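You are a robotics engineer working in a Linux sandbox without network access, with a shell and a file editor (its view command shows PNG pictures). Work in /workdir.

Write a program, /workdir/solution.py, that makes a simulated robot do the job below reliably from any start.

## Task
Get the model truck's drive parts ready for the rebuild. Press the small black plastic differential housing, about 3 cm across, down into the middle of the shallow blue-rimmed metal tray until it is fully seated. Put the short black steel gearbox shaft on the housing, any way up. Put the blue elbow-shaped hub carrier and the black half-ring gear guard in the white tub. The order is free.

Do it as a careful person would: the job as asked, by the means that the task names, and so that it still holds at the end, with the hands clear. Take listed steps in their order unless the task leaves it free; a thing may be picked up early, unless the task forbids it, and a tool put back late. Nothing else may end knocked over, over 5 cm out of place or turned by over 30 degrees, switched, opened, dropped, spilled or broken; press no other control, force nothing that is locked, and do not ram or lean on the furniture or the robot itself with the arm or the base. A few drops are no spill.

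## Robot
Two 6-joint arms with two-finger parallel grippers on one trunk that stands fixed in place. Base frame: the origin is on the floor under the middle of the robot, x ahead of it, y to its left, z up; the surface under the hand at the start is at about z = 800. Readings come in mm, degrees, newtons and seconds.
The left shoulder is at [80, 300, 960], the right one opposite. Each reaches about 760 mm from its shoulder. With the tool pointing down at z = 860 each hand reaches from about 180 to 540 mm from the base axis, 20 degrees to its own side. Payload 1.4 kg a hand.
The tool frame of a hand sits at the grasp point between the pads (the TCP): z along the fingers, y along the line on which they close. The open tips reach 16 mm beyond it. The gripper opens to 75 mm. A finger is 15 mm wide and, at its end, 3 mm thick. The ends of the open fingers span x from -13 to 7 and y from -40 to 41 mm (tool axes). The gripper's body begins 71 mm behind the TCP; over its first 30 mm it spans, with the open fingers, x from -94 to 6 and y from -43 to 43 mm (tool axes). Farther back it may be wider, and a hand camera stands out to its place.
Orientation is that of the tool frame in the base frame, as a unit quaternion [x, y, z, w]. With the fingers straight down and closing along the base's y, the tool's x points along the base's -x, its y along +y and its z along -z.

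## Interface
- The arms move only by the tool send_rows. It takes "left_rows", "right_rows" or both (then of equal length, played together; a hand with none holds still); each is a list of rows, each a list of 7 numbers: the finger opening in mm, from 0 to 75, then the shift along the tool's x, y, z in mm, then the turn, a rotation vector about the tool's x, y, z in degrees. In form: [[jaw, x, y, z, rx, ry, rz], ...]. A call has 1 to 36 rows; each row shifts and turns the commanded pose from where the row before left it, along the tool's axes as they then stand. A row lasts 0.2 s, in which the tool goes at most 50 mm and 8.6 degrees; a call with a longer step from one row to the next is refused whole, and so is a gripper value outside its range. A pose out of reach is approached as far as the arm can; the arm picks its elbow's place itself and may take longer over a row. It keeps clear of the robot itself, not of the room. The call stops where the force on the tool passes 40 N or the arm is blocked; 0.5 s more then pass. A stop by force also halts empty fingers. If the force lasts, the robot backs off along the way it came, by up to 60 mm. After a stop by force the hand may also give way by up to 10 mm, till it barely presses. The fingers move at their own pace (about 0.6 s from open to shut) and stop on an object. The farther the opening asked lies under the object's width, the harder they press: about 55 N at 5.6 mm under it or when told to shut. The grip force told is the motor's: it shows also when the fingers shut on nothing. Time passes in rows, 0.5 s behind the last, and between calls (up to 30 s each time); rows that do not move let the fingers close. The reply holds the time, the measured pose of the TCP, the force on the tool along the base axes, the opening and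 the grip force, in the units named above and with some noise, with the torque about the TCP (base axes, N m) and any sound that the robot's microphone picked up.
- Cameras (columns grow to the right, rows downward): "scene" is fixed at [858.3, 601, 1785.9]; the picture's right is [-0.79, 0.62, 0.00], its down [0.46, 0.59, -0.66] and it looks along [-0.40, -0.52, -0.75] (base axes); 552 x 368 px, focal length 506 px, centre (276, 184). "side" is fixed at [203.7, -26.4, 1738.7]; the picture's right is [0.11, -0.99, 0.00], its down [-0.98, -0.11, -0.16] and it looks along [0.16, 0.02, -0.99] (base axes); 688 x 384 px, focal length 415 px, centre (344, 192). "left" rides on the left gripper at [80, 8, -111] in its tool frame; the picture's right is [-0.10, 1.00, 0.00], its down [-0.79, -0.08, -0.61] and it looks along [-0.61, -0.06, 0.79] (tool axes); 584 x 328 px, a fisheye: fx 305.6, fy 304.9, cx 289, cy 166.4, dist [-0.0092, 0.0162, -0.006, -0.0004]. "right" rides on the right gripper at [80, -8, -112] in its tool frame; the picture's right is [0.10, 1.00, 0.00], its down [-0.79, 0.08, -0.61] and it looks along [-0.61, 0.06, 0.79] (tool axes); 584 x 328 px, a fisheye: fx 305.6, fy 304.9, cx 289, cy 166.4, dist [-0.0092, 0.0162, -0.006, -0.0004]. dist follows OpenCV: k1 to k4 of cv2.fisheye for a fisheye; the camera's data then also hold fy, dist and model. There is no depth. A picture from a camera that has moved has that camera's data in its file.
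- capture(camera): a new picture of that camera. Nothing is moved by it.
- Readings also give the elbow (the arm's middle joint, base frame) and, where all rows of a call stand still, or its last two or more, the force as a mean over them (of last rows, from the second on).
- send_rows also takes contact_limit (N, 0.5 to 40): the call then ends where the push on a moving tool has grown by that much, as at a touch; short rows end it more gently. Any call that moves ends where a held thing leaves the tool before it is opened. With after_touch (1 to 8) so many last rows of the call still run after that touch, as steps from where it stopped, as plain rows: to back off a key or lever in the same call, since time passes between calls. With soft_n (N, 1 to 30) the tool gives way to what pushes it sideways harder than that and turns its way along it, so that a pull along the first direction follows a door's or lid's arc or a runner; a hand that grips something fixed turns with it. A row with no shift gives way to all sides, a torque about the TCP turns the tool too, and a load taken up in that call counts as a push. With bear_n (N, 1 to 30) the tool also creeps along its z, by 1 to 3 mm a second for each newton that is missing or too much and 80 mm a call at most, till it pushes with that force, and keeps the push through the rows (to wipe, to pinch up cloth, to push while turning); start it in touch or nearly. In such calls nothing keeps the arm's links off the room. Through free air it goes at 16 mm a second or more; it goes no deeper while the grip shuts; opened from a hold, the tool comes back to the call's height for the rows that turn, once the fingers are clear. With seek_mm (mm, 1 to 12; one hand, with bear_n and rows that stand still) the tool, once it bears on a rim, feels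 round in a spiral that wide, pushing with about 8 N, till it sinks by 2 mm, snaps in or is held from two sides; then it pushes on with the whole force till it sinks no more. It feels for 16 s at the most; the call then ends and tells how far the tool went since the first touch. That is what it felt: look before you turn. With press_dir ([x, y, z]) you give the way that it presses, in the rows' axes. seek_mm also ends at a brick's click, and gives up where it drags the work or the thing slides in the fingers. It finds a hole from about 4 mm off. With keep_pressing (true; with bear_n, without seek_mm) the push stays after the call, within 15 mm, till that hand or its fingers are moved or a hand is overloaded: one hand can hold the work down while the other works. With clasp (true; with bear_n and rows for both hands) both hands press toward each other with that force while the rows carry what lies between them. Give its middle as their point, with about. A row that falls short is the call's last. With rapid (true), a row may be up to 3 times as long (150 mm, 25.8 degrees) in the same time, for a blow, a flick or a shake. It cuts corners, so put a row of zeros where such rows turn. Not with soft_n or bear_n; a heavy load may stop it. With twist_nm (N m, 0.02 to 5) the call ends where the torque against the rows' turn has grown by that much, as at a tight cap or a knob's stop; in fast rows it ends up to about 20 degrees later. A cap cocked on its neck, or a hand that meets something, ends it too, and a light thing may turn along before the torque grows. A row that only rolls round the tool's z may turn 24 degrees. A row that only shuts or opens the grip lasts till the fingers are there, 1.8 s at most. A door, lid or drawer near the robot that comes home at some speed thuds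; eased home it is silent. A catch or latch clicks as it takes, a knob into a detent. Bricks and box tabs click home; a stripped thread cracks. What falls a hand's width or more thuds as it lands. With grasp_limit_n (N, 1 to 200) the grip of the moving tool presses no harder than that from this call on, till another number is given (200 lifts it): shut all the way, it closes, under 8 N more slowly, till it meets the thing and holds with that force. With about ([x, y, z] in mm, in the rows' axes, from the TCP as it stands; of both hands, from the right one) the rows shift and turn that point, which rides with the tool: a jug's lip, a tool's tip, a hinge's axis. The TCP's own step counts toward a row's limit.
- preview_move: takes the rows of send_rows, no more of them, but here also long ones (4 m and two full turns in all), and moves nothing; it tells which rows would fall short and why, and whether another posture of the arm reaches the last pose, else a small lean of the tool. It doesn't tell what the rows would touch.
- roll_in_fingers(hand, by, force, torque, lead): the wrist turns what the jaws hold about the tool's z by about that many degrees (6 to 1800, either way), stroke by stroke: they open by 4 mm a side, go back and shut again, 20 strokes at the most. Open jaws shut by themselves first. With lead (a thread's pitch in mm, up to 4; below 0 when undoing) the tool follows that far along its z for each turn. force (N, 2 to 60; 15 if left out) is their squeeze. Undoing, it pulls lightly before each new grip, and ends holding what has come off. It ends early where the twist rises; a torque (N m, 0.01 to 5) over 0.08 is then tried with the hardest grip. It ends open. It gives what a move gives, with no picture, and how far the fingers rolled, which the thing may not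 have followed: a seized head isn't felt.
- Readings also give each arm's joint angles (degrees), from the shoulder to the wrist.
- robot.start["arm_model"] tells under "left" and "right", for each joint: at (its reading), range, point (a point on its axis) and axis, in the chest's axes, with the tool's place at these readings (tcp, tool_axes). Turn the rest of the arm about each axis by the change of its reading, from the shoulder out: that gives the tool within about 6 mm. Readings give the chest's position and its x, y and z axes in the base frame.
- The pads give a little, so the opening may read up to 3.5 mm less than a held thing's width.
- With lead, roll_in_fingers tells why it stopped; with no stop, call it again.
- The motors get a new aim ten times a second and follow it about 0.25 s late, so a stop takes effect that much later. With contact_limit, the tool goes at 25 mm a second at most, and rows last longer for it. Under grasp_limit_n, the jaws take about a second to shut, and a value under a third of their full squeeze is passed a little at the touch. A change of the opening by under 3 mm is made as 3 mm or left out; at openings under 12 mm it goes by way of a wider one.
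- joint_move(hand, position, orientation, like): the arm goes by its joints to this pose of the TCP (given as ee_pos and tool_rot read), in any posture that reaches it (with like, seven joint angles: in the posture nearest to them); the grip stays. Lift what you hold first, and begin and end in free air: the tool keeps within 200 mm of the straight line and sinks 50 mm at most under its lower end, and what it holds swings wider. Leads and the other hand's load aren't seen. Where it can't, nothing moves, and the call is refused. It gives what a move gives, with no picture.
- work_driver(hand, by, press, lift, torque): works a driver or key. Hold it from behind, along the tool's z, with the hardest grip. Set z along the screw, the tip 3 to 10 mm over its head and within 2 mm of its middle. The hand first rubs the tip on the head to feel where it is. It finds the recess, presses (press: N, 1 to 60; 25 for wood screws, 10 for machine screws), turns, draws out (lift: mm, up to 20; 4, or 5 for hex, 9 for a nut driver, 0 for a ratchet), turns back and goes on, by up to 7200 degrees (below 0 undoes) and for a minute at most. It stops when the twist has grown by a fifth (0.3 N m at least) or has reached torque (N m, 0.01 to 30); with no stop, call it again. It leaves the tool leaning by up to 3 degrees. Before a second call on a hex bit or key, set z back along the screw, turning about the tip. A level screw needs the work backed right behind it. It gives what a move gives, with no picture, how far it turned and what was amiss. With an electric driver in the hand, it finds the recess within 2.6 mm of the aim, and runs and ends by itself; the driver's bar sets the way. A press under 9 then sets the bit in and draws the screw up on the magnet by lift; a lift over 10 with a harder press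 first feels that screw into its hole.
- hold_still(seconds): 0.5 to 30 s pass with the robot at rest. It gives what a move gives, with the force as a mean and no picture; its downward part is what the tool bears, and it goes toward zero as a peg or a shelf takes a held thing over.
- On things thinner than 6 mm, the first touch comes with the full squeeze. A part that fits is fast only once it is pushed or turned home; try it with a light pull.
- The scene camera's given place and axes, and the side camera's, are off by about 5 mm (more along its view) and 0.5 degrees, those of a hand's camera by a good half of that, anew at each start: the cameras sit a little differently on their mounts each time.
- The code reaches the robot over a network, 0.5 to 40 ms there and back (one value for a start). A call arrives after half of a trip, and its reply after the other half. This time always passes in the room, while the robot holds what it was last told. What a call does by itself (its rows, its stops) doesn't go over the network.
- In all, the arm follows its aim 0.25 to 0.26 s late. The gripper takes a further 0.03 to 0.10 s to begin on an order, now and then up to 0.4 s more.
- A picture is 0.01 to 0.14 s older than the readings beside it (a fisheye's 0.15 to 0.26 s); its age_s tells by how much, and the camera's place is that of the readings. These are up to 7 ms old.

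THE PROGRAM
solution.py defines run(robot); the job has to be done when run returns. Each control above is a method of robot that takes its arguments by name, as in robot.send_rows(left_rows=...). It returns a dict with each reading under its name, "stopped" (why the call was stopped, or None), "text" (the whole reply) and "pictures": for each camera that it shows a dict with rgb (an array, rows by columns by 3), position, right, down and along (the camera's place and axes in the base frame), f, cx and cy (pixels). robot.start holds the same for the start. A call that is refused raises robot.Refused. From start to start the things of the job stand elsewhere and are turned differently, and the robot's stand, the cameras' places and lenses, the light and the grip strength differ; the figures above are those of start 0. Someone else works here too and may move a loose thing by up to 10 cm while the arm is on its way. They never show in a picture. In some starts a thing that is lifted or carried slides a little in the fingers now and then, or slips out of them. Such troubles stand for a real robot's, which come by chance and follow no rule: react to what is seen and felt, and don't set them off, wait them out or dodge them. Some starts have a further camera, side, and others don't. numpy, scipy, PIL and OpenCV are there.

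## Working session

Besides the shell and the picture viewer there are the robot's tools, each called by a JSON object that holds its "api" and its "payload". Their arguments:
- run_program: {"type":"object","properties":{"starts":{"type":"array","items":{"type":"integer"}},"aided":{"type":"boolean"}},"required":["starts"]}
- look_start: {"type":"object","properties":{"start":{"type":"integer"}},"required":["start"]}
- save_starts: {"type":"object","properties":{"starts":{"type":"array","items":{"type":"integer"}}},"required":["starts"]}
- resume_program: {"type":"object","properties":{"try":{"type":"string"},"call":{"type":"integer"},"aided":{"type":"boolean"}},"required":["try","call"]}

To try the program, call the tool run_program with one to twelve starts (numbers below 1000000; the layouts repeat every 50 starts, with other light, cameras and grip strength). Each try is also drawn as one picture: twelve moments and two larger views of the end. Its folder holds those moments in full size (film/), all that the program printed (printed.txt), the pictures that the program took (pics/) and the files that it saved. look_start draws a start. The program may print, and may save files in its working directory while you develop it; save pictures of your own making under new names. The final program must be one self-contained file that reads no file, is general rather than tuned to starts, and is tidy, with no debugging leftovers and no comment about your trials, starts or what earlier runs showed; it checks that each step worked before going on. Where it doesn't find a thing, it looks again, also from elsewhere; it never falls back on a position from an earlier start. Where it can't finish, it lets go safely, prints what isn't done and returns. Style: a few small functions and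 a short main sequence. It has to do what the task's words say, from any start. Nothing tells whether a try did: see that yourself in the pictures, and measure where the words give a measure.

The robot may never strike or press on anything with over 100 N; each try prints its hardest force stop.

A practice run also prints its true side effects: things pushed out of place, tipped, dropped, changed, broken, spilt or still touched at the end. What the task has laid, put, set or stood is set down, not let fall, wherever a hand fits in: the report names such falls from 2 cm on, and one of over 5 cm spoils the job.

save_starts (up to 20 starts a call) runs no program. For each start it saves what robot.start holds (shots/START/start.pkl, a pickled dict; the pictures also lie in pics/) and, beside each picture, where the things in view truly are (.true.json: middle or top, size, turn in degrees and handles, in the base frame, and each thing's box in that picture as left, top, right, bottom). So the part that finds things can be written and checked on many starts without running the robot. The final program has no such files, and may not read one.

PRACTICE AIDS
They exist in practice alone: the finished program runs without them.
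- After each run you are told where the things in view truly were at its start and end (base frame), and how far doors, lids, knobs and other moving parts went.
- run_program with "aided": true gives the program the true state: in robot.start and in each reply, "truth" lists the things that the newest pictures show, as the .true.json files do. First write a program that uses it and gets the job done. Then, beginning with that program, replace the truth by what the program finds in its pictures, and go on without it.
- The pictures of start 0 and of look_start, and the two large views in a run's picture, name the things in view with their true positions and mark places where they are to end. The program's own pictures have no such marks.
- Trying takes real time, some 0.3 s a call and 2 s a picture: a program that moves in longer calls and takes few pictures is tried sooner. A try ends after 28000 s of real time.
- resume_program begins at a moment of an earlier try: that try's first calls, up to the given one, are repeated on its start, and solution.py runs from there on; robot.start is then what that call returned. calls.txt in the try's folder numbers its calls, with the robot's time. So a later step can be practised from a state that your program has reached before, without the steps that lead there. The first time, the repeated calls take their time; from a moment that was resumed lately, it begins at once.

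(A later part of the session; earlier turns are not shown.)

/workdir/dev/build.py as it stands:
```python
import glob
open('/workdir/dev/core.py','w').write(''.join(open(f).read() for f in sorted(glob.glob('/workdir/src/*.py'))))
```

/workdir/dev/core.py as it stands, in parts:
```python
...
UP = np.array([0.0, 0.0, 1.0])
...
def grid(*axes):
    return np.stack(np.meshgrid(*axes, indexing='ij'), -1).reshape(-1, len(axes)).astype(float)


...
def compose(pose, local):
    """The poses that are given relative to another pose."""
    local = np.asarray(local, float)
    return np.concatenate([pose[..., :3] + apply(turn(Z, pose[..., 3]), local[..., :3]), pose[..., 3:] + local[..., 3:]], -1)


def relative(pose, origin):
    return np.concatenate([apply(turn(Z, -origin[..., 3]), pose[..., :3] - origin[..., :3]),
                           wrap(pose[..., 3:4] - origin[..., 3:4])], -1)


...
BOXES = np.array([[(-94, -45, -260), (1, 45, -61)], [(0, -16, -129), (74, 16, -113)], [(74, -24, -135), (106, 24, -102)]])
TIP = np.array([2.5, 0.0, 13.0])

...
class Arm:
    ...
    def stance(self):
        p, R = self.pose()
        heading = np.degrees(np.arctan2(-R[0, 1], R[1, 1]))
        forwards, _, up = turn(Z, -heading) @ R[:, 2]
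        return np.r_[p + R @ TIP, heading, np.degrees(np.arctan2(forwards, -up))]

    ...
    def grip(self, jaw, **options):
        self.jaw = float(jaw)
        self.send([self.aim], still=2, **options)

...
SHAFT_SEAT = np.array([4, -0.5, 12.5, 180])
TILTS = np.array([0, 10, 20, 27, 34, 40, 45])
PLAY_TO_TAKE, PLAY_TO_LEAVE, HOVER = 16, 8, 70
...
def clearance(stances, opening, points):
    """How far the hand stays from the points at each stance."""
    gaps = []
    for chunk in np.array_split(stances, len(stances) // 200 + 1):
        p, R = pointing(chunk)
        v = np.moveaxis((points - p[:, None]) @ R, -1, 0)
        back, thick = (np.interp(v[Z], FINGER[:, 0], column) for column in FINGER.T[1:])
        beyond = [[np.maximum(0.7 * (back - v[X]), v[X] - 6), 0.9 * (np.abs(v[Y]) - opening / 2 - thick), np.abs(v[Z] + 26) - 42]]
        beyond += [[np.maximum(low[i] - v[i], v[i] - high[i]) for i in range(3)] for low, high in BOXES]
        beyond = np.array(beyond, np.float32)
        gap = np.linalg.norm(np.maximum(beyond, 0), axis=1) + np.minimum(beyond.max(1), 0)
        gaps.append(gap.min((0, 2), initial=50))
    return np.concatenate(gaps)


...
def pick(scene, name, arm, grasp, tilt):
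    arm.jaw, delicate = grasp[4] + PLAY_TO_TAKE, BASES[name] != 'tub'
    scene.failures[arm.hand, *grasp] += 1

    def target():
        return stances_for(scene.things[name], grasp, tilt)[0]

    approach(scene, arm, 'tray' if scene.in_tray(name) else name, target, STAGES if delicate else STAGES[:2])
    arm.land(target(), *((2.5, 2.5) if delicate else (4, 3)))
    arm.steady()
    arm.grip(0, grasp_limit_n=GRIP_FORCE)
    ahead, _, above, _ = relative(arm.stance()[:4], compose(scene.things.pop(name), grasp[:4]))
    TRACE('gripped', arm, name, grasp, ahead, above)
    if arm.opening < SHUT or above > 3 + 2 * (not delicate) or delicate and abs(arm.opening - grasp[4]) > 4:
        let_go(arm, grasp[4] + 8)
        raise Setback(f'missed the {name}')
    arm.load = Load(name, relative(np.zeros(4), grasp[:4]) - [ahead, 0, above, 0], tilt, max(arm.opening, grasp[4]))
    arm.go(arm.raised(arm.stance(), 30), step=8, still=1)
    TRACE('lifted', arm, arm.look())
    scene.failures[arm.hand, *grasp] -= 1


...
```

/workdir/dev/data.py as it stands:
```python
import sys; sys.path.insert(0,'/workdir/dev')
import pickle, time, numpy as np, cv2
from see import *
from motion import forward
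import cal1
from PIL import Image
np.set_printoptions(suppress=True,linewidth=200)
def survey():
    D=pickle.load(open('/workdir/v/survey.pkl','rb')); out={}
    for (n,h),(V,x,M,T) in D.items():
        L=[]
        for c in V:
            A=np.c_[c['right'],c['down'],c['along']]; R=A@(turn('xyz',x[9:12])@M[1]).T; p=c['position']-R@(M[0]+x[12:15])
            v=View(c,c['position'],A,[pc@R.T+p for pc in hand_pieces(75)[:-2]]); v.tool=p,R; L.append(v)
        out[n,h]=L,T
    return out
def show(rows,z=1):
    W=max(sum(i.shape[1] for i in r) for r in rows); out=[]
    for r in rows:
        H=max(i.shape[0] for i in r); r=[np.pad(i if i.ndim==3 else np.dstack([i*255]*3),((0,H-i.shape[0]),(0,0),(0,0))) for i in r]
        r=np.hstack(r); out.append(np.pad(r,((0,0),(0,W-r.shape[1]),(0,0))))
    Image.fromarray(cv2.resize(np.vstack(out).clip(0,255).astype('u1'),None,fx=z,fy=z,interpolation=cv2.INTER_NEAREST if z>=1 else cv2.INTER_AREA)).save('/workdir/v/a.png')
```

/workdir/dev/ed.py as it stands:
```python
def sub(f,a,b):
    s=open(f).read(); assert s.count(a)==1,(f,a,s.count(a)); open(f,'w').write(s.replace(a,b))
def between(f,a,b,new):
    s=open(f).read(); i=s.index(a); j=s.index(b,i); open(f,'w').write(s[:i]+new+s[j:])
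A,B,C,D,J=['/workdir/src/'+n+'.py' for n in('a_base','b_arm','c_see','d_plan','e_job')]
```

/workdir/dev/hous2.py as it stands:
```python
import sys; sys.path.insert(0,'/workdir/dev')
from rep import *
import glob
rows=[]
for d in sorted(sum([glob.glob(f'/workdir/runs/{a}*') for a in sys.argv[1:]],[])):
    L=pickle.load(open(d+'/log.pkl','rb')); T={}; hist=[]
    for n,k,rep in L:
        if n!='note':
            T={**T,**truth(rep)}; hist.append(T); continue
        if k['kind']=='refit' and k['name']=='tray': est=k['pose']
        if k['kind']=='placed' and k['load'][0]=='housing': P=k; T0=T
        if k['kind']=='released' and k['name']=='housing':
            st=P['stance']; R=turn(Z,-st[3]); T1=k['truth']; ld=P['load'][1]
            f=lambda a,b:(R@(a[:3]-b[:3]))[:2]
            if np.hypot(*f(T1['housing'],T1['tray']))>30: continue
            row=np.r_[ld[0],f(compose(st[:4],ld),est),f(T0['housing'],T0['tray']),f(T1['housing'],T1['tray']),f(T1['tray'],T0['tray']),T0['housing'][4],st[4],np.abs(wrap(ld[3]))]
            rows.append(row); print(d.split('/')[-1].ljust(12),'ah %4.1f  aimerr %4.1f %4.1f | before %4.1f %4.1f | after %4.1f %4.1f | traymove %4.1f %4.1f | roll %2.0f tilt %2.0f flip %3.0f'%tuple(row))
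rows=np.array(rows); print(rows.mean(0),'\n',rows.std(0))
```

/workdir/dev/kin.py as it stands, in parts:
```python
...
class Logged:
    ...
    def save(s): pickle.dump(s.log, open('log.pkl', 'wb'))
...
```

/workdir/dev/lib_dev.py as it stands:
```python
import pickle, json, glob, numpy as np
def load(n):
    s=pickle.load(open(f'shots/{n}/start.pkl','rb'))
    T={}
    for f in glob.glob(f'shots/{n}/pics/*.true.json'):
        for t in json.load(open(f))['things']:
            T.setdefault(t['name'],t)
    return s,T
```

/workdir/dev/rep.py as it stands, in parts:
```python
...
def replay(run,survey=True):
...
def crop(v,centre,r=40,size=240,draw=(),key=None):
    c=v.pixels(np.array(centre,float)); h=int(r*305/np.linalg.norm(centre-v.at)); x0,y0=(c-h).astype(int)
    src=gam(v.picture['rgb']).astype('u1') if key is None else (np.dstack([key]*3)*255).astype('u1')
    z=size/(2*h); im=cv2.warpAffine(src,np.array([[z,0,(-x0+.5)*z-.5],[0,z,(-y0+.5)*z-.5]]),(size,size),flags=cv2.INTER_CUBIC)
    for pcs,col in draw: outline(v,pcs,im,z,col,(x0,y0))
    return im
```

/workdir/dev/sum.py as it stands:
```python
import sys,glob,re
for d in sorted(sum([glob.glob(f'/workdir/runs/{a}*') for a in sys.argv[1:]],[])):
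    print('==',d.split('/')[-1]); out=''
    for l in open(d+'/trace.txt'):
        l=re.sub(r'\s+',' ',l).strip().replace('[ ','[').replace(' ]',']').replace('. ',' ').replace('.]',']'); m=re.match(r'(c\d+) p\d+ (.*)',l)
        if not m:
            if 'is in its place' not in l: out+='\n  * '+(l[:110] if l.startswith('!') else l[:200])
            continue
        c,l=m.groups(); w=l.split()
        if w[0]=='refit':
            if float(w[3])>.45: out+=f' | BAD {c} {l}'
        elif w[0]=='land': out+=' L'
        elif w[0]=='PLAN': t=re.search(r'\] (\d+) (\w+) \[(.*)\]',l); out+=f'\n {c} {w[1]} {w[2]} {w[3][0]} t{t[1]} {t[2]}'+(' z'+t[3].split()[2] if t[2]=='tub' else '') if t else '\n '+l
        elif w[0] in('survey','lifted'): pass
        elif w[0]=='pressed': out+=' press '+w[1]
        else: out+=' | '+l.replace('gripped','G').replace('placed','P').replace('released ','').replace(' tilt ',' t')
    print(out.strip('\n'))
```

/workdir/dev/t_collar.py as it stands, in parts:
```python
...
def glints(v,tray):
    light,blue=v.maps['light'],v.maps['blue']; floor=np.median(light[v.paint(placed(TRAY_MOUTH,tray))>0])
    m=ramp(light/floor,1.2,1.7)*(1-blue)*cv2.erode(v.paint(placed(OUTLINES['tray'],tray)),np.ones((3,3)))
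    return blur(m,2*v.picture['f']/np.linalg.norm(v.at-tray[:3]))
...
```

```bash
cd /workdir; cat > /tmp/e.py <<'E'
import sys; sys.path.insert(0,'/workdir/dev')
from ed import *
sub(D,"TILTS = np.array([0, 10, 20, 27, 34, 40, 45])","TILTS = np.array([0, 10, 20, 27, 34, 40, 45, 49])")
sub(D,'''    """How far the hand stays from the points at each stance."""''','''    """How far the hand stays from the points, and its camera from the table, at each stance."""''')
sub(D,"        gaps.append(gap.min((0, 2), initial=50))","        gaps.append(np.minimum(gap.min((0, 2), initial=50), (p + R @ CAMERA_CHIN)[:, Z] - TABLE))")
sub(A,"TIP = np.array([2.5, 0.0, 13.0])","TIP, CAMERA_CHIN = np.array([2.5, 0.0, 13.0]), np.array([104.0, 0.0, -105.0])")
sub(J,'''    arm.grip(0, grasp_limit_n=GRIP_FORCE)
    ahead, _, above, _ = relative(arm.stance()[:4], compose(scene.things.pop(name), grasp[:4]))
''','''    spot = compose(scene.things.pop(name), grasp[:4])
    ahead = relative(arm.stance()[:4], spot)[X]
    arm.grip(0, grasp_limit_n=GRIP_FORCE)
    above = arm.stance()[Z] - spot[Z]
''')
E
python /tmp/e.py; python dev/t_plan.py '[13,18,27,28,30,31,33,35,37]'
```

```text
13 |gu l27 c5 r20 c1 z2 g20 w4|ca r34 c5 z8 g8 w31|ho r40 c9|sh l34 c20 r40 c14 14s
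18 |gu l40 c8 r20 c2 z2 g13 w4|ca r27 c3 z2 g7 w31|ho r34 c4|sh r10 c17 r40 c13 12s
27 |gu l34 c7 r27 c2 z2 g16 w4|ca r27 c8 z21 g11 w24|ho r40 c8|sh r10 c18 r40 c14 10s
28 |gu l49 c10 r20 c1 z2 g15 w4|ca r27 c4 z8 g9 w31|ho l34 c4|sh r0 c16 r34 c13 13s
30 |gu l45 c15 r45 c8 z8 g7 w4|ca r45 c14 z21 g5 w31|ho l45 c8|sh l45 c18 7s
31 |gu l34 c7 r20 c1 z2 g13 w4|ca r34 c5 z8 g8 w31|ho l27 c3|sh r40 c13 16s
33 |gu l34 c10 r40 c5 z2 g10 w4|ca r34 c10 z21 g9 w24|ho l34 c7|sh r20 c18 l40 c14 10s
35 |gu l34 c8 r27 c2 z2 g20 w4|ca r27 c8 z14 g8 w24|ho r40 c8|sh r45 c14 12s
37 |gu l40 c6 z2 g8 w4|ca r27 c4 z8 g9 w31|ho l40 c9|sh r10 c18 l40 c14 10s
```

{"api": "run_program", "payload": {"starts": [28,27,30,31,33,35,37], "aided": true}}

```text
start 28: the program ran to its end; ended at 468 s after 231 calls; force stops 0; side effects: none; picture: runs/037_start28/film.png
truly, at the start (base frame, mm): differential housing middle [424.0, 107.0, 806.0], turned 17.0 degrees; blue parts tray top [568.0, 12.0, 802.0], turned 117.0 degrees; gearbox shaft middle [372.0, -133.0, 805.0], turned 47.0 degrees; blue hub carrier middle [452.0, -68.0, 808.0], turned -15.0 degrees; screw tub middle [596.0, -184.0, 834.0], turned 111.0 degrees; gear guard middle [670.0, 33.0, 810.0], turned -45.0 degrees; front right wheel hub middle [617.0, 359.0, 854.0], turned to 0.0 degrees (shut 0.0, open 360.0); swollen battery pack middle [625.0, -350.0, 815.0], turned -85.0 degrees; wire offcut middle [630.0, 215.0, 804.0], turned -90.0 degrees; balance plug middle [658.0, 388.0, 847.0], turned -90.0 degrees; outer pack socket middle [676.0, 258.0, 806.0], turned -16.0 degrees; black battery lead middle [693.0, 336.0, 852.0]; wire offcut middle [670.0, 196.0, 804.0], turned -90.0 degrees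; red battery lead middle [699.0, 334.0, 853.0]; black power lead middle [694.0, 434.0, 873.0]; red power lead middle [699.0, 427.0, 877.0]
truly, at the end (base frame, mm): differential housing middle [571.0, 11.0, 808.0], turned 57.0 degrees; blue parts tray top [569.0, 13.0, 802.0], turned 117.0 degrees; gearbox shaft middle [572.0, 12.0, 820.0], turned -103.0 degrees; blue hub carrier middle [597.0, -174.0, 823.0], turned -51.0 degrees; screw tub middle [596.0, -184.0, 834.0], turned 111.0 degrees; gear guard middle [606.0, -202.0, 813.0], turned -71.0 degrees; front right wheel hub middle [617.0, 359.0, 854.0], turned to 0.0 degrees (shut 0.0, open 360.0); swollen battery pack middle [625.0, -350.0, 815.0], turned -85.0 degrees; 8 mm socket screw middle [615.0, 274.0, 804.0], turned -90.0 degrees; balance plug middle [658.0, 388.0, 847.0], turned -90.0 degrees; wire offcut middle [630.0, 215.0, 804.0], turned -90.0 degrees; black power lead middle [694.0, 434.0, 873.0]; front outer door latch middle [692.0, 447.0, 869.0], turned to 0.0 degrees (shut 0.0, open 90.0); outer battery door middle [666.0, 507.0, 818.0], turned to 90.0 degrees (shut 0.0, open 90.0); red power lead middle [699.0, 427.0, 877.0]; black battery lead middle [693.0, 336.0, 852.0]
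truly, parts that move: front right wheel hub turns from 0 (shut) to 360 (open) degrees: 0 at the start, 0 to 0 on the way, 0 at the end; front outer door latch turns from 0 (shut) to 90 (open) degrees: 0 at the start, 0 to 0 on the way, 0 at the end; steering wheel turns from -35 (shut) to 35 (open) degrees: -0 at the start, -0 to -0 on the way, -0 at the end; outer battery door turns from 0 (shut) to 90 (open) degrees: 90 at the start, 90 to 90 on the way, 90 at the end; throttle trigger slides from 0 (shut) to 12 (open) mm: -0 at the start, -0 to -0 on the way, -0 at the end; transmitter power switch slides from 0 (shut) to 8 (open) mm: 0 at the start, 0 to 0 on the way, 0 at the end

start 27: the program ran to its end; ended at 519 s after 263 calls; force stops 0; side effects: none; picture: runs/037_start27/film.png
truly, at the start (base frame, mm): differential housing middle [482.0, 21.0, 806.0], turned -56.0 degrees; blue parts tray top [625.0, -10.0, 802.0], turned 162.0 degrees; gearbox shaft middle [443.0, -114.0, 805.0], turned -57.0 degrees; blue hub carrier middle [396.0, -57.0, 808.0], turned 127.0 degrees; screw tub middle [614.0, -142.0, 834.0], turned -71.0 degrees; gear guard middle [620.0, 123.0, 810.0], turned -72.0 degrees; front right wheel hub middle [617.0, 359.0, 854.0], turned to 0.0 degrees (shut 0.0, open 360.0); swollen battery pack middle [625.0, -350.0, 815.0], turned -85.0 degrees; wire offcut middle [630.0, 215.0, 804.0], turned -90.0 degrees; outer pack socket middle [676.0, 258.0, 806.0], turned -16.0 degrees; black battery lead middle [693.0, 336.0, 852.0]; wire offcut middle [670.0, 196.0, 804.0], turned -90.0 degrees; red battery lead middle [699.0, 334.0, 853.0]; black power lead middle [694.0, 434.0, 873.0]; red power lead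 middle [699.0, 427.0, 877.0]; front outer door latch middle [692.0, 447.0, 869.0], turned to 0.0 degrees (shut 0.0, open 90.0)
truly, at the end (base frame, mm): differential housing middle [632.0, -7.0, 808.0], turned -90.0 degrees; blue parts tray top [634.0, -6.0, 802.0], turned 164.0 degrees; gearbox shaft middle [630.0, -9.0, 819.0], turned 106.0 degrees; blue hub carrier middle [604.0, -138.0, 822.0], turned 55.0 degrees; screw tub middle [614.0, -142.0, 834.0], turned -71.0 degrees; gear guard middle [636.0, -149.0, 813.0], turned -74.0 degrees; swollen battery pack middle [625.0, -350.0, 815.0], turned -85.0 degrees; 8 mm socket screw middle [615.0, 274.0, 804.0], turned -90.0 degrees; wire offcut middle [630.0, 215.0, 804.0], turned -90.0 degrees; black power lead middle [694.0, 434.0, 873.0]; front outer door latch middle [692.0, 447.0, 869.0], turned to 0.0 degrees (shut 0.0, open 90.0); outer battery door middle [666.0, 507.0, 818.0], turned to 90.0 degrees (shut 0.0, open 90.0); red power lead middle [699.0, 427.0, 877.0]; black battery lead middle [693.0, 336.0, 852.0]; parts list middle [609.0, 620.0, 803.0], its own corners [[577.0, 651.0, 802.0], [574.0, 593.0, 802.0], [641.0, 589.0, 802.0], [644.0, 647.0, 802.0]], 100% lying open; red battery lead middle [699.0, 334.0, 853.0]
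truly, parts that move: front right wheel hub turns from 0 (shut) to 360 (open) degrees: 0 at the start, 0 to 0 on the way, 0 at the end; front outer door latch turns from 0 (shut) to 90 (open) degrees: 0 at the start, 0 to 0 on the way, 0 at the end; steering wheel turns from -35 (shut) to 35 (open) degrees: -0 at the start, -0 to -0 on the way, -0 at the end; outer battery door turns from 0 (shut) to 90 (open) degrees: 90 at the start, 90 to 90 on the way, 90 at the end; transmitter power switch slides from 0 (shut) to 8 (open) mm: 0 at the start, 0 to 0 on the way, 0 at the end; throttle trigger slides from 0 (shut) to 12 (open) mm: -0 at the start, -0 to -0 on the way, -0 at the end

start 30: the program ran to its end; ended at 572 s after 280 calls; force stops 0; side effects: none; picture: runs/037_start30/film.png
truly, at the start (base frame, mm): differential housing middle [578.0, 88.0, 806.0], turned 75.0 degrees; blue parts tray top [644.0, -8.0, 802.0], turned -35.0 degrees; gearbox shaft middle [523.0, -44.0, 805.0], turned -165.0 degrees; blue hub carrier middle [355.0, 8.0, 808.0], turned 75.0 degrees; screw tub middle [688.0, -134.0, 834.0], turned 75.0 degrees; gear guard middle [691.0, 134.0, 810.0], turned 44.0 degrees; swollen battery pack middle [675.0, -300.0, 815.0], turned -85.0 degrees; front right wheel hub middle [667.0, 409.0, 854.0], turned to 0.0 degrees (shut 0.0, open 360.0); outer pack socket middle [726.0, 308.0, 806.0], turned -16.0 degrees; wire offcut middle [662.0, 511.0, 804.0], turned -90.0 degrees; black battery lead middle [743.0, 386.0, 852.0]; red battery lead middle [749.0, 384.0, 853.0]; 12 mm socket screw middle [662.0, 567.0, 804.0], turned -90.0 degrees; slanted shim middle [775.0, 360.0, 804.0], turned -108.0 degrees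; blue parts tray middle [644.0, -4.0, 806.0], turned -15.0 degrees; black power lead middle [744.0, 484.0, 873.0]
truly, at the end (base frame, mm): differential housing middle [648.0, -3.0, 808.0], turned 96.0 degrees; blue parts tray top [646.0, -6.0, 802.0], turned -35.0 degrees; gearbox shaft middle [648.0, 2.0, 820.0], turned -65.0 degrees; blue hub carrier middle [708.0, -147.0, 819.0], turned 20.0 degrees; screw tub middle [688.0, -134.0, 834.0], turned 75.0 degrees; gear guard middle [694.0, -117.0, 813.0], turned 111.0 degrees; front right wheel hub middle [667.0, 409.0, 854.0], turned to 0.0 degrees (shut 0.0, open 360.0); 8 mm socket screw middle [665.0, 324.0, 804.0], turned -90.0 degrees; swollen battery pack middle [675.0, -300.0, 815.0], turned -85.0 degrees; wire offcut middle [680.0, 265.0, 804.0], turned -90.0 degrees
truly, parts that move: front right wheel hub turns from 0 (shut) to 360 (open) degrees: 0 at the start, 0 to 0 on the way, 0 at the end; steering wheel turns from -35 (shut) to 35 (open) degrees: -0 at the start, -0 to -0 on the way, -0 at the end; transmitter power switch slides from 0 (shut) to 8 (open) mm: 0 at the start, 0 to 0 on the way, 0 at the end; throttle trigger slides from 0 (shut) to 12 (open) mm: -0 at the start, -0 to -0 on the way, -0 at the end

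start 31: the program ran to its end; ended at 407 s after 191 calls; force stops 0; side effects: none; picture: runs/037_start31/film.png
truly, at the start (base frame, mm): differential housing middle [366.0, 165.0, 806.0], turned 41.0 degrees; blue parts tray top [562.0, 30.0, 802.0], turned 97.0 degrees; gearbox shaft middle [341.0, -36.0, 805.0], turned 0.0 degrees; blue hub carrier middle [481.0, 108.0, 808.0], turned 12.0 degrees; screw tub middle [571.0, -91.0, 834.0], turned -2.0 degrees; gear guard middle [647.0, 86.0, 810.0], turned -179.0 degrees; 8 mm socket screw middle [615.0, 374.0, 804.0], turned -90.0 degrees; swollen battery pack middle [625.0, -250.0, 815.0], turned -85.0 degrees; front right wheel hub middle [617.0, 459.0, 854.0], turned to 0.0 degrees (shut 0.0, open 360.0); wire offcut middle [670.0, 296.0, 804.0], turned -90.0 degrees; outer pack socket middle [676.0, 358.0, 806.0], turned -16.0 degrees; black battery lead middle [693.0, 436.0, 852.0]; red battery lead middle [699.0, 434.0, 853.0]; blue parts tray middle [559.0, 28.0, 806.0], turned 117.0 degrees; wire offcut middle [612.0, 561.0, 804.0], turned -90.0 degrees; slanted shim middle [725.0, 410.0, 804.0], turned -108.0 degrees
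truly, at the end (base frame, mm): differential housing middle [564.0, 30.0, 808.0], turned 55.0 degrees; blue parts tray top [562.0, 30.0, 802.0], turned 97.0 degrees; gearbox shaft middle [569.0, 31.0, 819.0], turned -108.0 degrees; blue hub carrier middle [587.0, -85.0, 812.0], turned 27.0 degrees; screw tub middle [572.0, -89.0, 834.0], turned -1.0 degrees; gear guard middle [550.0, -82.0, 813.0], turned 100.0 degrees; front right wheel hub middle [617.0, 459.0, 854.0], turned to 0.0 degrees (shut 0.0, open 360.0); wire offcut middle [630.0, 315.0, 804.0], turned -90.0 degrees; swollen battery pack middle [625.0, -250.0, 815.0], turned -85.0 degrees; outer pack socket middle [676.0, 358.0, 806.0], turned -16.0 degrees; black battery lead middle [693.0, 436.0, 852.0]; wire offcut middle [670.0, 296.0, 804.0], turned -90.0 degrees; red battery lead middle [699.0, 434.0, 853.0]; black power lead middle [694.0, 534.0, 873.0]; red power lead middle [699.0, 527.0, 877.0]
truly, parts that move: front right wheel hub turns from 0 (shut) to 360 (open) degrees: 0 at the start, 0 to 0 on the way, 0 at the end; steering wheel turns from -35 (shut) to 35 (open) degrees: -0 at the start, -0 to -0 on the way, -0 at the end; transmitter power switch slides from 0 (shut) to 8 (open) mm: 0 at the start, 0 to 0 on the way, 0 at the end; throttle trigger slides from 0 (shut) to 12 (open) mm: -0 at the start, -0 to -0 on the way, -0 at the end

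start 33: the program ran to its end; ended at 463 s after 230 calls; force stops 0; side effects: none; picture: runs/037_start33/film.png
truly, at the start (base frame, mm): differential housing middle [429.0, 159.0, 806.0], turned 59.0 degrees; blue parts tray top [640.0, 97.0, 802.0], turned 154.0 degrees; gearbox shaft middle [505.0, 11.0, 805.0], turned 85.0 degrees; blue hub carrier middle [418.0, 49.0, 808.0], turned -158.0 degrees; screw tub middle [626.0, -62.0, 834.0], turned 126.0 degrees; gear guard middle [670.0, 226.0, 810.0], turned -168.0 degrees; swollen battery pack middle [625.0, -250.0, 815.0], turned -85.0 degrees; wire offcut middle [630.0, 315.0, 804.0], turned -90.0 degrees; front right wheel hub middle [617.0, 459.0, 854.0], turned to 0.0 degrees (shut 0.0, open 360.0); outer pack socket middle [676.0, 358.0, 806.0], turned -16.0 degrees; blue parts tray middle [640.0, 94.0, 806.0], turned 174.0 degrees; black battery lead middle [693.0, 436.0, 852.0]; red battery lead middle [699.0, 434.0, 853.0]; wire offcut middle [612.0, 561.0, 804.0], turned -90.0 degrees; slanted shim middle [725.0, 410.0, 804.0], turned -108.0 degrees; open tin of tip tinner middle [745.0, -265.0, 805.0], turned -90.0 degrees
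truly, at the end (base frame, mm): differential housing middle [644.0, 97.0, 808.0], turned 48.0 degrees; blue parts tray top [641.0, 97.0, 802.0], turned 154.0 degrees; gearbox shaft middle [647.0, 98.0, 819.0], turned -111.0 degrees; blue hub carrier middle [627.0, -53.0, 831.0], turned 124.0 degrees; screw tub middle [626.0, -62.0, 834.0], turned 126.0 degrees; gear guard middle [630.0, -46.0, 814.0], turned 122.0 degrees; front right wheel hub middle [617.0, 459.0, 854.0], turned to 0.0 degrees (shut 0.0, open 360.0); 8 mm socket screw middle [615.0, 374.0, 804.0], turned -90.0 degrees; wire offcut middle [630.0, 315.0, 804.0], turned -90.0 degrees; swollen battery pack middle [625.0, -250.0, 815.0], turned -85.0 degrees; outer pack socket middle [676.0, 358.0, 806.0], turned -16.0 degrees; black battery lead middle [693.0, 436.0, 852.0]; wire offcut middle [670.0, 296.0, 804.0], turned -90.0 degrees; red battery lead middle [699.0, 434.0, 853.0]; black power lead middle [694.0, 534.0, 873.0]; red power lead middle [699.0, 527.0, 877.0]
truly, parts that move: front right wheel hub turns from 0 (shut) to 360 (open) degrees: 0 at the start, 0 to 0 on the way, 0 at the end; steering wheel turns from -35 (shut) to 35 (open) degrees: -0 at the start, -0 to -0 on the way, -0 at the end; transmitter power switch slides from 0 (shut) to 8 (open) mm: 0 at the start, 0 to 0 on the way, 0 at the end; throttle trigger slides from 0 (shut) to 12 (open) mm: -0 at the start, -0 to -0 on the way, -0 at the end; front outer door latch turns from 0 (shut) to 90 (open) degrees: 0 at the start, 0 to 0 on the way, 0 at the end

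start 35: the program ran to its end; ended at 838 s after 401 calls; force stops 0; side effects: none; picture: runs/037_start35/film.png
truly, at the start (base frame, mm): differential housing middle [390.0, 109.0, 806.0], turned 103.0 degrees; blue parts tray top [622.0, -1.0, 802.0], turned -171.0 degrees; gearbox shaft middle [365.0, -66.0, 805.0], turned -50.0 degrees; blue hub carrier middle [390.0, 27.0, 808.0], turned 69.0 degrees; screw tub middle [618.0, -188.0, 834.0], turned 62.0 degrees; gear guard middle [653.0, 108.0, 810.0], turned -104.0 degrees; front right wheel hub middle [617.0, 359.0, 854.0], turned to 0.0 degrees (shut 0.0, open 360.0); swollen battery pack middle [625.0, -350.0, 815.0], turned -85.0 degrees; wire offcut middle [630.0, 215.0, 804.0], turned -90.0 degrees; balance plug middle [658.0, 388.0, 847.0], turned -90.0 degrees; wire offcut middle [612.0, 461.0, 804.0], turned -90.0 degrees; outer pack socket middle [676.0, 258.0, 806.0], turned -16.0 degrees; black battery lead middle [693.0, 336.0, 852.0]; wire offcut middle [670.0, 196.0, 804.0], turned -90.0 degrees; red battery lead middle [699.0, 334.0, 853.0]; 12 mm socket screw middle [612.0, 517.0, 804.0], turned -90.0 degrees
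truly, at the end (base frame, mm): differential housing middle [625.0, -5.0, 808.0], turned 180.0 degrees; blue parts tray top [624.0, -3.0, 802.0], turned -170.0 degrees; gearbox shaft middle [623.0, -7.0, 820.0], turned 19.0 degrees; blue hub carrier middle [636.0, -175.0, 814.0], turned 36.0 degrees; screw tub middle [618.0, -188.0, 834.0], turned 62.0 degrees; gear guard middle [624.0, -207.0, 813.0], turned -102.0 degrees; front right wheel hub middle [617.0, 359.0, 854.0], turned to 0.0 degrees (shut 0.0, open 360.0); wire offcut middle [612.0, 461.0, 804.0], turned -90.0 degrees; swollen battery pack middle [625.0, -350.0, 815.0], turned -85.0 degrees; 12 mm socket screw middle [612.0, 517.0, 804.0], turned -90.0 degrees; 8 mm socket screw middle [615.0, 274.0, 804.0], turned -90.0 degrees; balance plug middle [658.0, 388.0, 847.0], turned -90.0 degrees; bullet connector middle [652.0, 525.0, 859.0], turned -90.0 degrees; black power lead middle [694.0, 434.0, 873.0]; front outer door latch middle [692.0, 447.0, 869.0], turned to 0.0 degrees (shut 0.0, open 90.0); outer battery door middle [666.0, 507.0, 818.0], turned to 90.0 degrees (shut 0.0, open 90.0)
truly, parts that move: front right wheel hub turns from 0 (shut) to 360 (open) degrees: 0 at the start, 0 to 0 on the way, 0 at the end; steering wheel turns from -35 (shut) to 35 (open) degrees: -0 at the start, -0 to -0 on the way, -0 at the end; transmitter power switch slides from 0 (shut) to 8 (open) mm: 0 at the start, 0 to 0 on the way, 0 at the end; front outer door latch turns from 0 (shut) to 90 (open) degrees: 0 at the start, 0 to 0 on the way, 0 at the end; outer battery door turns from 0 (shut) to 90 (open) degrees: 90 at the start, 90 to 90 on the way, 90 at the end; throttle trigger slides from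 0 (shut) to 12 (open) mm: -0 at the start, -0 to -0 on the way, -0 at the end

start 37: the program ran to its end; ended at 381 s after 191 calls; force stops 0; side effects: none; picture: runs/037_start37/film.png
truly, at the start (base frame, mm): differential housing middle [514.0, 146.0, 806.0], turned -119.0 degrees; blue parts tray top [662.0, 65.0, 802.0], turned -177.0 degrees; gearbox shaft middle [438.0, -127.0, 805.0], turned -59.0 degrees; blue hub carrier middle [388.0, 87.0, 808.0], turned -11.0 degrees; screw tub middle [564.0, -70.0, 834.0], turned 79.0 degrees; gear guard middle [664.0, 145.0, 810.0], turned -15.0 degrees; swollen battery pack middle [625.0, -250.0, 815.0], turned -85.0 degrees; front right wheel hub middle [617.0, 459.0, 854.0], turned to 0.0 degrees (shut 0.0, open 360.0); outer pack socket middle [676.0, 358.0, 806.0], turned -16.0 degrees; balance plug middle [658.0, 488.0, 847.0], turned -90.0 degrees; black battery lead middle [693.0, 436.0, 852.0]; red battery lead middle [699.0, 434.0, 853.0]; wire offcut middle [612.0, 561.0, 804.0], turned -90.0 degrees; slanted shim middle [725.0, 410.0, 804.0], turned -108.0 degrees; open tin of tip tinner middle [745.0, -265.0, 805.0], turned -90.0 degrees; blue parts tray middle [664.0, 62.0, 806.0], turned -157.0 degrees
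truly, at the end (base frame, mm): differential housing middle [664.0, 63.0, 808.0], turned -171.0 degrees; blue parts tray top [662.0, 65.0, 802.0], turned -177.0 degrees; gearbox shaft middle [659.0, 63.0, 820.0], turned 27.0 degrees; blue hub carrier middle [572.0, -56.0, 814.0], turned 36.0 degrees; screw tub middle [564.0, -71.0, 834.0], turned 79.0 degrees; gear guard middle [568.0, -89.0, 813.0], turned -66.0 degrees; front right wheel hub middle [617.0, 459.0, 854.0], turned to 0.0 degrees (shut 0.0, open 360.0); wire offcut middle [630.0, 315.0, 804.0], turned -90.0 degrees; swollen battery pack middle [625.0, -250.0, 815.0], turned -85.0 degrees; outer pack socket middle [676.0, 358.0, 806.0], turned -16.0 degrees; black battery lead middle [693.0, 436.0, 852.0]; wire offcut middle [670.0, 296.0, 804.0], turned -90.0 degrees; red battery lead middle [699.0, 434.0, 853.0]; black power lead middle [694.0, 534.0, 873.0]; red power lead middle [699.0, 527.0, 877.0]
truly, parts that move: front right wheel hub turns from 0 (shut) to 360 (open) degrees: 0 at the start, 0 to 0 on the way, 0 at the end; steering wheel turns from -35 (shut) to 35 (open) degrees: -0 at the start, -0 to -0 on the way, -0 at the end; transmitter power switch slides from 0 (shut) to 8 (open) mm: 0 at the start, 0 to 0 on the way, 0 at the end; throttle trigger slides from 0 (shut) to 12 (open) mm: -0 at the start, -0 to -0 on the way, -0 at the end
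```

```bash
cd /workdir; python dev/sum.py 037 | cut -c1-260; python dev/hous2.py 037
```

```text
== 037_start27
 c50 guard 8.3 l t27 None L | G b36 5.7 [-0.8 -4.7] [-0.1 0.3 0 -18] t1
 c62 guard 6.2 l t27 None L L L L L | P b84 5.7 [1.5 -0.9 -3.9 -18.3] t2 | guard rel [-242.1 -140.9 0 37] t0.0
 c72 guard 2.6 r t34 tub z6 L | G b89 4.6 [-1.7 0.6] [-0.9 -0.2 -0.5 3.5] t4
 c83 guard 1.7 r t34 tub z6 L | P b41 4.6 [-1 1.2 2.9 3.5] t4 | guard rel [12.5 17.9 4 -3] t0.0 | in tub guard 844.6476
 c100 carrier 7.6 r t27 tub z18 L | G b100 25.4 [0.5 -0.9] [-0.4 -1.4 0.2 1.4] t0
 c111 carrier 7.5 r t27 tub z18 L | P b33 25.4 [-2.4 0.1 3.7 1.4] t0 | carrier rel [-7 -8.2 4 126] t55.0 | in tub carrier 387.67474
 c127 housing 9.0 r t40 tray L | G b67 14.5 [0.4 0.6] [1.9 -1.1 -1.3 1.8] t3
 c141 housing 7.4 r t40 tray L L L | P b22 14.5 [1.8 1 1.2 1.3] t3 press 7 | housing rel [6.2 3.9 2 58] t0.0
  * the housing is not where it was | search housing 0.29 [622.3 -8.2 800 225.9] err [-2.7 0.8 -2 7.9] t0
 c170 housing 18.2 r t45 tray L | G b37 13.2 [1.6 -0.1] [-2.8 -0.1 -0.3 2] t5
 c185 housing 7.4 r t45 tray L L | P b31 13.2 [-3 0.1 -0.3 1.2] t5 press 7 | housing rel [1.6 1.5 2 61] t0.0
 c208 shaft 19.9 r t10 None L | G b66 8.7 [1.4 0.1] [0.3 -1.4 -0.5 -0.5] t1
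 c222 shaft 19.6 r t10 None L | P b71 8.6 [-0.3 0.6 -1.4 -0.2] t1 | shaft rel [187.4 -198.2 -2 -105] t0.0
 c228 shaft 15.7 r t45 housing L | G b77 8.6 [-0.1 1.6] [-1 -0.1 -0.8 -0.4] t0
 c242 shaft 9.6 r t45 housing L L | P b38 8.5 [0.7 -0.7 3 0] t1 | shaft rel [2.8 -0.7 11 179] t4.0 | glint 0.63
  * calls 263 pics 81 t 519.3 real 836
== 037_start28
 c50 guard 9.1 r t49 None L | G b34 10.7 [-3.8 -8.2] [5.3 2.7 0.7 18.8] t1
 c61 guard 8.9 r t49 None L | P b110 11.0 [5.5 2.1 -2.4 18] t2 | guard rel [275.1 127.9 0 -92] t0.0
 c67 guard 1.0 r t20 tub z6 L | G b78 5.8 [-0.6 -2.7] [-0 -0.6 -1.3 6.7] t5
 c77 guard 0.7 r t20 tub z6 L | P b41 5.5 [-0.3 1.2 1.4 7] t3 | guard rel [-19.2 -5.5 4 174] t0.0 | in tub guard 1423.876
 c93 carrier 5.2 r t27 tub z12 L | G b85 25.5 [0.8 -1.4] [2.3 0.1 1.2 0.4] t0
 c104 carrier 5.0 r t27 tub z12 L L L L L | P b25 24.9 [2.5 3 1.8 5.4] t12 | carrier rel [9 -4.5 4 -162] t48.0 | in tub carrier 1037.4187
 c124 housing 4.2 l t34 tray L | G b109 14.2 [-0.5 2] [0.9 0.5 -1.4 1.5] t4
  * ! 136 stopped in row 4 (left hand): the held thing left the tool; the commanded pose is now the measured one s
  * left arm: the housing has slipped out | search housing 0.08 [431.9 105.8 800 331] err [-1.1 0.8 0 0] t0
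 c142 housing 8.2 l t34 tray L | G b106 14.5 [0.4 2.4] [-0.3 0.6 -0.8 0.8] t4
 c155 housing 3.2 l t34 tray L | P b36 13.6 [-0.1 -0 -2.2 1.8] t13 press 10 | housing rel [-2.7 -0.9 2 -105] t0.0
 c176 shaft 16.1 r t0 None L | G b91 8.4 [-0.3 -1.1] [0.3 0.2 -0.3 1.3] t0
 c189 shaft 16.1 r t0 None L | P b78 8.4 [-0.3 0.5 -0.4 0.9] t1 | shaft rel [-194.1 8 -2 124] t0.0
 c196 shaft 12.9 r t34 housing L | G b77 8.7 [-0.3 0.7] [0.1 -0.8 0.3 0.8] t0
 c210 shaft 9.6 r t34 housing L L | P b40 8.4 [-1.1 -1.1 3.1 -0] t1 | shaft rel [1.2 0 13 -177] t0.0 | glint 0.69
  * calls 231 pics 74 t 467.6 real 813
== 037_start30
 | search carrier 0.30 None | search carrier 0.30 None
 c50 guard 13.7 l t45 None L | G b33 4.7 [3.6 0.3] [4 2.6 0.1 -2.9] t2
 c62 guard 11.6 l t45 None L L L L L | P b80 4.7 [2.9 0.6 -4.8 -2.1] t3 | guard rel [50.8 266.2 0 13] t0.0
 c72 guard 6.9 r t45 tub z12 L | G b97 5.1 [0.4 -0] [-0.5 -1.4 -1 3.3] t7
 c83 guard 5.2 r t45 tub z12 L | P b28 5.1 [-2.5 -3.6 2.7 2.5] t6 | guard rel [18 -1.4 4 36] t0.0 | in tub guard 17.96842 | search carrier 0.30 None | search guard 0.35 None | search carrier 0.30 None | search guard 0.35 None | search carrier 0.15 [354.9 10.1 
 c159 carrier 28.0 r t45 tub z25 L | G b116 30.4 [-0.7 -0.8] [-1.6 -1.8 -0.8 1.6] t0
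 c169 carrier 10.9 r t45 tub z25 L | P b31 30.4 [-1.8 -1.5 3.5 1.8] t1 | carrier rel [-7.4 -22.7 -5 -55] t52.0 | in tub carrier 221.6676
 c185 housing 7.6 l t45 tray L | G b58 14.0 [1.5 3.1] [0 -0.7 -2.1 -2.1] t9
  * missed the housing | search housing 0.09 [578.3 88.8 800 31.8] err [-2.7 -0.2 0 1.8] t0
 c203 housing 7.7 r t45 tray L | G b43 13.7 [0.2 1.7] [1.8 -2 -0.4 0.9] t4
 c218 housing 4.8 r t45 tray L | P b29 12.5 [-0 -1.6 -6.2 -6.2] t19 press 7 | housing rel [0.7 4.2 2 86] t0.0
 c239 shaft 19.0 r t49 housing L L L | G b39 8.6 [-0.5 0.2] [2.3 0.2 -0.9 -0.1] t0
 c258 shaft 12.4 r t49 housing | BAD c261 refit tray s 1.00 err [0.1 1.1 -1.5 0.8] tilt 0 L L L | P b28 8.6 [-0.7 -2.4 1.3 -0.4] t1 | shaft rel [3.9 2.4 13 -178] t0.0 | glint 0.58
  * calls 280 pics 97 t 571.5 real 941
== 037_start31
 c50 guard 6.4 l t34 None L | G b39 5.7 [-1.8 -4.1] [-3.4 -0.6 -0.2 10.4] t0
 c62 guard 5.3 l t34 None L | P b95 5.7 [-2.5 -0.4 -2.2 11.1] t1 | guard rel [-154.2 89.7 0 147] t0.0
 c68 guard 1.3 r t20 tub z6 L | G b67 2.7 [0.9 0.9] [0.3 -1.6 -0.4 -3.6] t0
 c79 guard 0.9 r t20 tub z6 L | P b39 3.0 [1 -0.6 0.3 -3.6] t12 | guard rel [-22.1 6.6 4 101] t0.0 | in tub guard 92.94735
 c96 carrier 5.1 r t34 tub z12 L | G b40 30.2 [-1.1 -0.8] [-2.8 -0.1 1.2 5.1] t0
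 c108 carrier 4.2 r t34 tub z12 L | P b59 30.2 [-1.9 -0.8 2.9 5.1] t0 | carrier rel [14.9 4.3 4 28] t0.0 | in tub carrier 827.0766
 c124 housing 2.9 l t27 tray L | G b122 15.1 [1 1] [-0.2 -0.4 -0.3 2.7] t1
 c137 housing 1.8 l t27 tray L L | P b38 13.2 [0 0.9 -4.6 2] t14 press 12 | housing rel [-0.2 -2 2 -87] t0.0
 c159 shaft 12.5 r t40 housing L | G b93 8.6 [0.6 0.8] [-1.1 -2 -1.5 -0.3] t1
 c172 shaft 10.6 r t40 housing L | P b44 8.4 [2.9 -2.1 0.8 0.4] t1 | shaft rel [5.1 -0.6 10 -180] t5.0 | glint 0.68
  * calls 191 pics 63 t 406.8 real 715
== 037_start33
 c50 guard 10.0 l t34 None | BAD c56 refit guard s 1.34 err [72.1 16.4 -0.9 1.5] tilt 0
  * the guard is not where it was | search guard 0.09 [599.7 209.7 800 190.5] err [0.7 -0.3 0 -0.5] t0
 c61 guard 8.8 l t20 None L L | G b30 4.6 [0.2 1.3] [2.8 -3.1 0.1 -5.4] t1
 c73 guard 7.8 l t20 None L L L L L | P b83 4.6 [1.4 -1.4 -3.2 -4.9] t2 | guard rel [187.3 191.5 0 50] t0.0
 c83 guard 4.5 r t40 tub z6 L | G b101 4.6 [-0.2 0.9] [-2 -0.6 -0.7 0.1] t6
 c94 guard 3.0 r t40 tub z6 L | P b36 4.6 [-1.7 -0.3 1.5 0.2] t7 | guard rel [10.6 -12.6 4 -4] t0.0 | in tub guard 141.56657
 c111 carrier 9.7 r t34 tub z18 L | G b55 25.4 [0 -0.9] [-1.8 -2.3 0.6 -1.2] t0
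 c122 carrier 9.0 r t34 tub z25 L | P b32 25.6 [-1.3 -1.1 2.3 -1] t1 | carrier rel [6.7 -6.1 23 -2] t0.0 | in tub carrier 773.52576
 c138 housing 7.6 l t40 tray L | G b112 14.1 [0.5 2.3] [0.3 0.1 -1 1.2] t3
 c151 housing 5.1 l t40 tray L L | P b34 13.0 [0.1 2.1 -4.7 -5.5] t17 press 8 | housing rel [-2.7 -1.3 2 -152] t0.0
 c174 shaft 17.8 r t20 None L L | G b45 8.5 [0.8 0.2] [4 0.3 -0.3 0.7] t0
 c190 shaft 17.3 r t20 None L | P b85 8.5 [4.4 -0.8 -2.1 0.8] t0 | shaft rel [-286.8 -82.1 -2 89] t0.0
 c196 shaft 14.0 l t45 housing L | G b103 8.5 [0.3 0.8] [-1.5 0.4 -1.6 0.1] t0
 c210 shaft 11.1 l t45 housing L | P b38 8.5 [0.1 -0.1 2.4 -0.5] t0 | shaft rel [3.1 0.1 11 -176] t4.0 | glint 0.71
  * calls 230 pics 72 t 463.3 real 754
== 037_start35
 c50 guard 7.4 l t34 None L | G b34 11.1 [-2.9 -8.4] [5.5 -0.3 0.1 6.9] t0
 c62 guard 5.9 l t34 None L L L L | P b66 11.1 [6.7 0.7 -3 8] t2 | guard rel [15.5 200.8 0 -146] t0.0
 c71 guard 2.0 r t27 tub z6 L | G b86 3.7 [-0.1 -0.1] [1.8 2.3 -1.2 -0.7] t0
 c82 guard 1.4 r t27 tub z6 L | P b28 3.0 [1.9 1.4 -0.2 -3.6] t1 | guard rel [-8.5 -18.1 4 -164] t0.0 | in tub guard 394.44763
 c99 carrier 6.8 r t34 tub z12 L | G b91 30.7 [1.1 -0.1] [-0.9 -0.3 0.9 1.9] t0
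 c110 carrier 5.7 r t34 tub z12 L L L L L | P b40 30.3 [-1.2 0.1 3.3 3.8] t6 | carrier rel [19.9 -9.8 3 -26] t4.0 | in tub carrier 770.2563
 c131 housing 7.8 r t40 tray L | G b83 13.3 [1.4 3.4] [2.4 0.1 -3.4 0.8] t11
  * missed the housing | search housing 0.08 [392.5 111.7 800 61.9] err [0.5 -0.3 -0 0.9] t0
 c150 housing 7.5 l t40 tray L | G b84 14.8 [-0.2 0.1] [1.4 1.4 -1.3 2.4] t1
 c164 housing 4.9 l t40 tray L | P b30 14.4 [1.2 1.2 -0.4 0.8] t5 press 7 | housing rel [-1.6 2.3 2 -57] t0.0
 c185 shaft 13.9 l t40 housing L | G b76 8.5 [0.3 -0.1] [2 1.1 -1.7 0.6] t0
 c199 shaft 13.2 l t40 housing L L | P b38 8.5 [2.5 1.5 1.9 0.4] t1 | shaft rel [0 2.1 13 -178] t0.0 | glint 0.14
  * the shaft does not lie on the housing | search shaft 0.30 None | search shaft 0.30 None | search shaft 0.30 None | search shaft 0.30 None | search shaft 0.30 None | search shaft 0.30 None
  * cannot see the shaft | search shaft 0.30 None | search shaft 0.30 None | search shaft 0.30 None | search shaft 0.30 None | search shaft 0.30 None | search shaft 0.30 None
  * cannot see the shaft | search shaft 0.30 None | search shaft 0.30 None | search shaft 0.30 None | search shaft 0.30 None | search shaft 0.30 None | search shaft 0.30 None
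  * cannot see the shaft | search shaft 0.26 [665.1 10.3 800 639] err [41.6 16.8 -15 -38] t0
 c400 shaft inf l t0 housing
  * the shaft cannot be brought to the housing
 c400 shaft inf l t0 housing
  * the shaft cannot be brought to the housing
 c400 shaft inf l t0 housing
  * the shaft cannot be brought to the housing
 c400 shaft inf l t0 housing
  * the shaft cannot be brought to the housing
  * The shaft is NOT in its place.
  * calls 401 pics 155 t 838.4 real 1304
== 037_start37
 c50 guard 4.9 l t40 tub z6 L | G b51 5.8 [-0.4 -0.8] [0.3 2.4 1 -12.6] t1
 c61 guard 3.8 l t40 tub z12 L | P b34 5.8 [0.1 1.9 -1.3 -12.2] t1 | guard rel [-15.7 -8.9 4 -144] t0.0 | in tub guard 1904.2305
 c77 carrier 5.3 r t27 tub z12 L | G b48 31.0 [0.2 0.2] [-2.9 -0.1 0.3 3.2] t0
 c88 carrier 4.6 r t27 tub z12 L | P b35 31.0 [-3.1 -0.7 3.3 3.4] t0 | carrier rel [16.3 -5 3 -43] t5.0 | in tub carrier 1004.4911
 c104 housing 7.3 l t40 tray L | G b95 14.4 [-0.2 -0] [1.7 0.8 0.2 2.2] t2
 c117 housing 6.1 l t40 tray L | P b33 14.4 [-1.1 0.4 1.6 2.4] t3 press 7 | housing rel [-1.9 2.1 2 -39] t0.0
 c138 shaft 17.4 r t10 None L | G b70 8.6 [0.7 -0.3] [-0.6 -1.8 -0.5 0.3] t0
 c151 shaft 17.0 r t10 None L | P b67 8.6 [-0.9 -1.4 -2.1 0.3] t1 | shaft rel [206.8 229.6 -2 111] t0.0
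 c157 shaft 13.8 l t40 housing L | G b96 8.6 [-0.8 0.5] [-0.1 -0.1 -1.4 0.2] t0
 c171 shaft 11.4 l t40 housing L | P b41 8.6 [0.3 0.6 3 0.1] t0 | shaft rel [4.1 2.2 13 -179] t0.0 | glint 0.54
  * calls 191 pics 65 t 381.2 real 614
037_start27  ah -0.4  aimerr -0.6  0.6 | before -5.9  3.9 | after -6.6  3.2 | traymove -0.7 -0.7 | roll  3 tilt 40 flip 180
037_start27  ah -1.6  aimerr -0.2  0.8 | before -2.1  0.6 | after -2.1  0.6 | traymove  2.8  0.1 | roll  5 tilt 45 flip 180
037_start28  ah -0.4  aimerr -0.0  0.0 | before -1.0  0.1 | after  1.7 -2.3 | traymove  1.1  0.8 | roll 13 tilt 34 flip   0
037_start30  ah -0.2  aimerr -0.4  0.3 | before  2.5  1.7 | after  4.2 -0.7 | traymove  2.8 -0.5 | roll 19 tilt 45 flip   0
037_start31  ah -1.0  aimerr  0.8 -0.2 | before  1.1  0.9 | after  2.0 -0.2 | traymove  0.0  0.0 | roll 14 tilt 27 flip   0
037_start33  ah -0.5  aimerr  1.1 -0.2 | before  2.2  1.8 | after  3.0 -0.2 | traymove  1.0 -0.1 | roll 17 tilt 40 flip   0
037_start35  ah  0.2  aimerr  0.5 -1.0 | before  2.2 -0.6 | after  2.8  0.2 | traymove  2.1  0.8 | roll  5 tilt 40 flip 180
037_start37  ah  0.2  aimerr  0.4 -0.0 | before  1.4 -0.2 | after  2.8 -0.4 | traymove  0.0  0.0 | roll  3 tilt 40 flip 180
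[-0.4  0.2  0.   0.   1.   1.   0.   1.1  0.1  9.9 38.9 90. ] 
 [ 0.6  0.6  0.5  2.7  1.3  3.3  1.4  1.2  0.5  6.2  5.4 90. ]
```

```bash
cd /workdir; cat dev/t_collar.py; cat > dev/shaftpics.py <<'E'
import sys; sys.path.insert(0,'/workdir/dev')
from rep import *
from PIL import Image
import glob
cols=[]
for d in sys.argv[1:]:
    arms,V,N=replay(d)
    for j,k in N:
        if k['kind']=='shaft':
            th=k['things']; c=th['housing'][:3]+12*UP
            sp=compose(th['housing'],grid([-17,0],[-4,4],[16,22],[0]))[:,:3]
            cols.append(np.vstack([im for v in V[j-1:j+1] for im in (crop(v,c,30,230),crop(v,c,30,230,[([sp],(255,0,0))],v.glints(th['tray'])))]))
Image.fromarray(np.hstack(cols)).save('/tmp/x.png')
E
python dev/shaftpics.py 037_start35 037_start37 037_start30 037_start27 037_start33
```

```text
from rep import *
from PIL import Image
def glints(v,tray):
    light,blue=v.maps['light'],v.maps['blue']; floor=np.median(light[v.paint(placed(TRAY_MOUTH,tray))>0])
    m=ramp(light/floor,1.2,1.7)*(1-blue)*cv2.erode(v.paint(placed(OUTLINES['tray'],tray)),np.ones((3,3)))
    return blur(m,2*v.picture['f']/np.linalg.norm(v.at-tray[:3]))
if __name__=='__main__':
  for run in sys.argv[1:]:
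    arms,V,N=replay(run); i,k=[(i,k) for i,k in N if k['kind']=='shaft'][-1]; j=[i for i,k in N if k['kind']=='refit' and k['name']=='housing' and 'tray' in k['things'] and np.hypot(*(k['pose']-k['things']['tray'])[:2])<15][-1]
    g=grid(range(-18,3),range(-4,5),range(16,24),[0]); spots=compose(k['things']['housing'],g)[None,:,:3]; o=run
    for n in (j,i):
        s=np.array([v.sample(glints(v,k['things']['tray']),spots)[0] for v in V[n-1:n+1]]); m=s.min(0); o+=f'  | {m.max():.2f} at {g[m.argmax(),:3]} each {s.max(1).round(2).tolist()}'
    print(o,relative(V[i].T['shaft'][:4],V[i].T['housing'][:4]))
```

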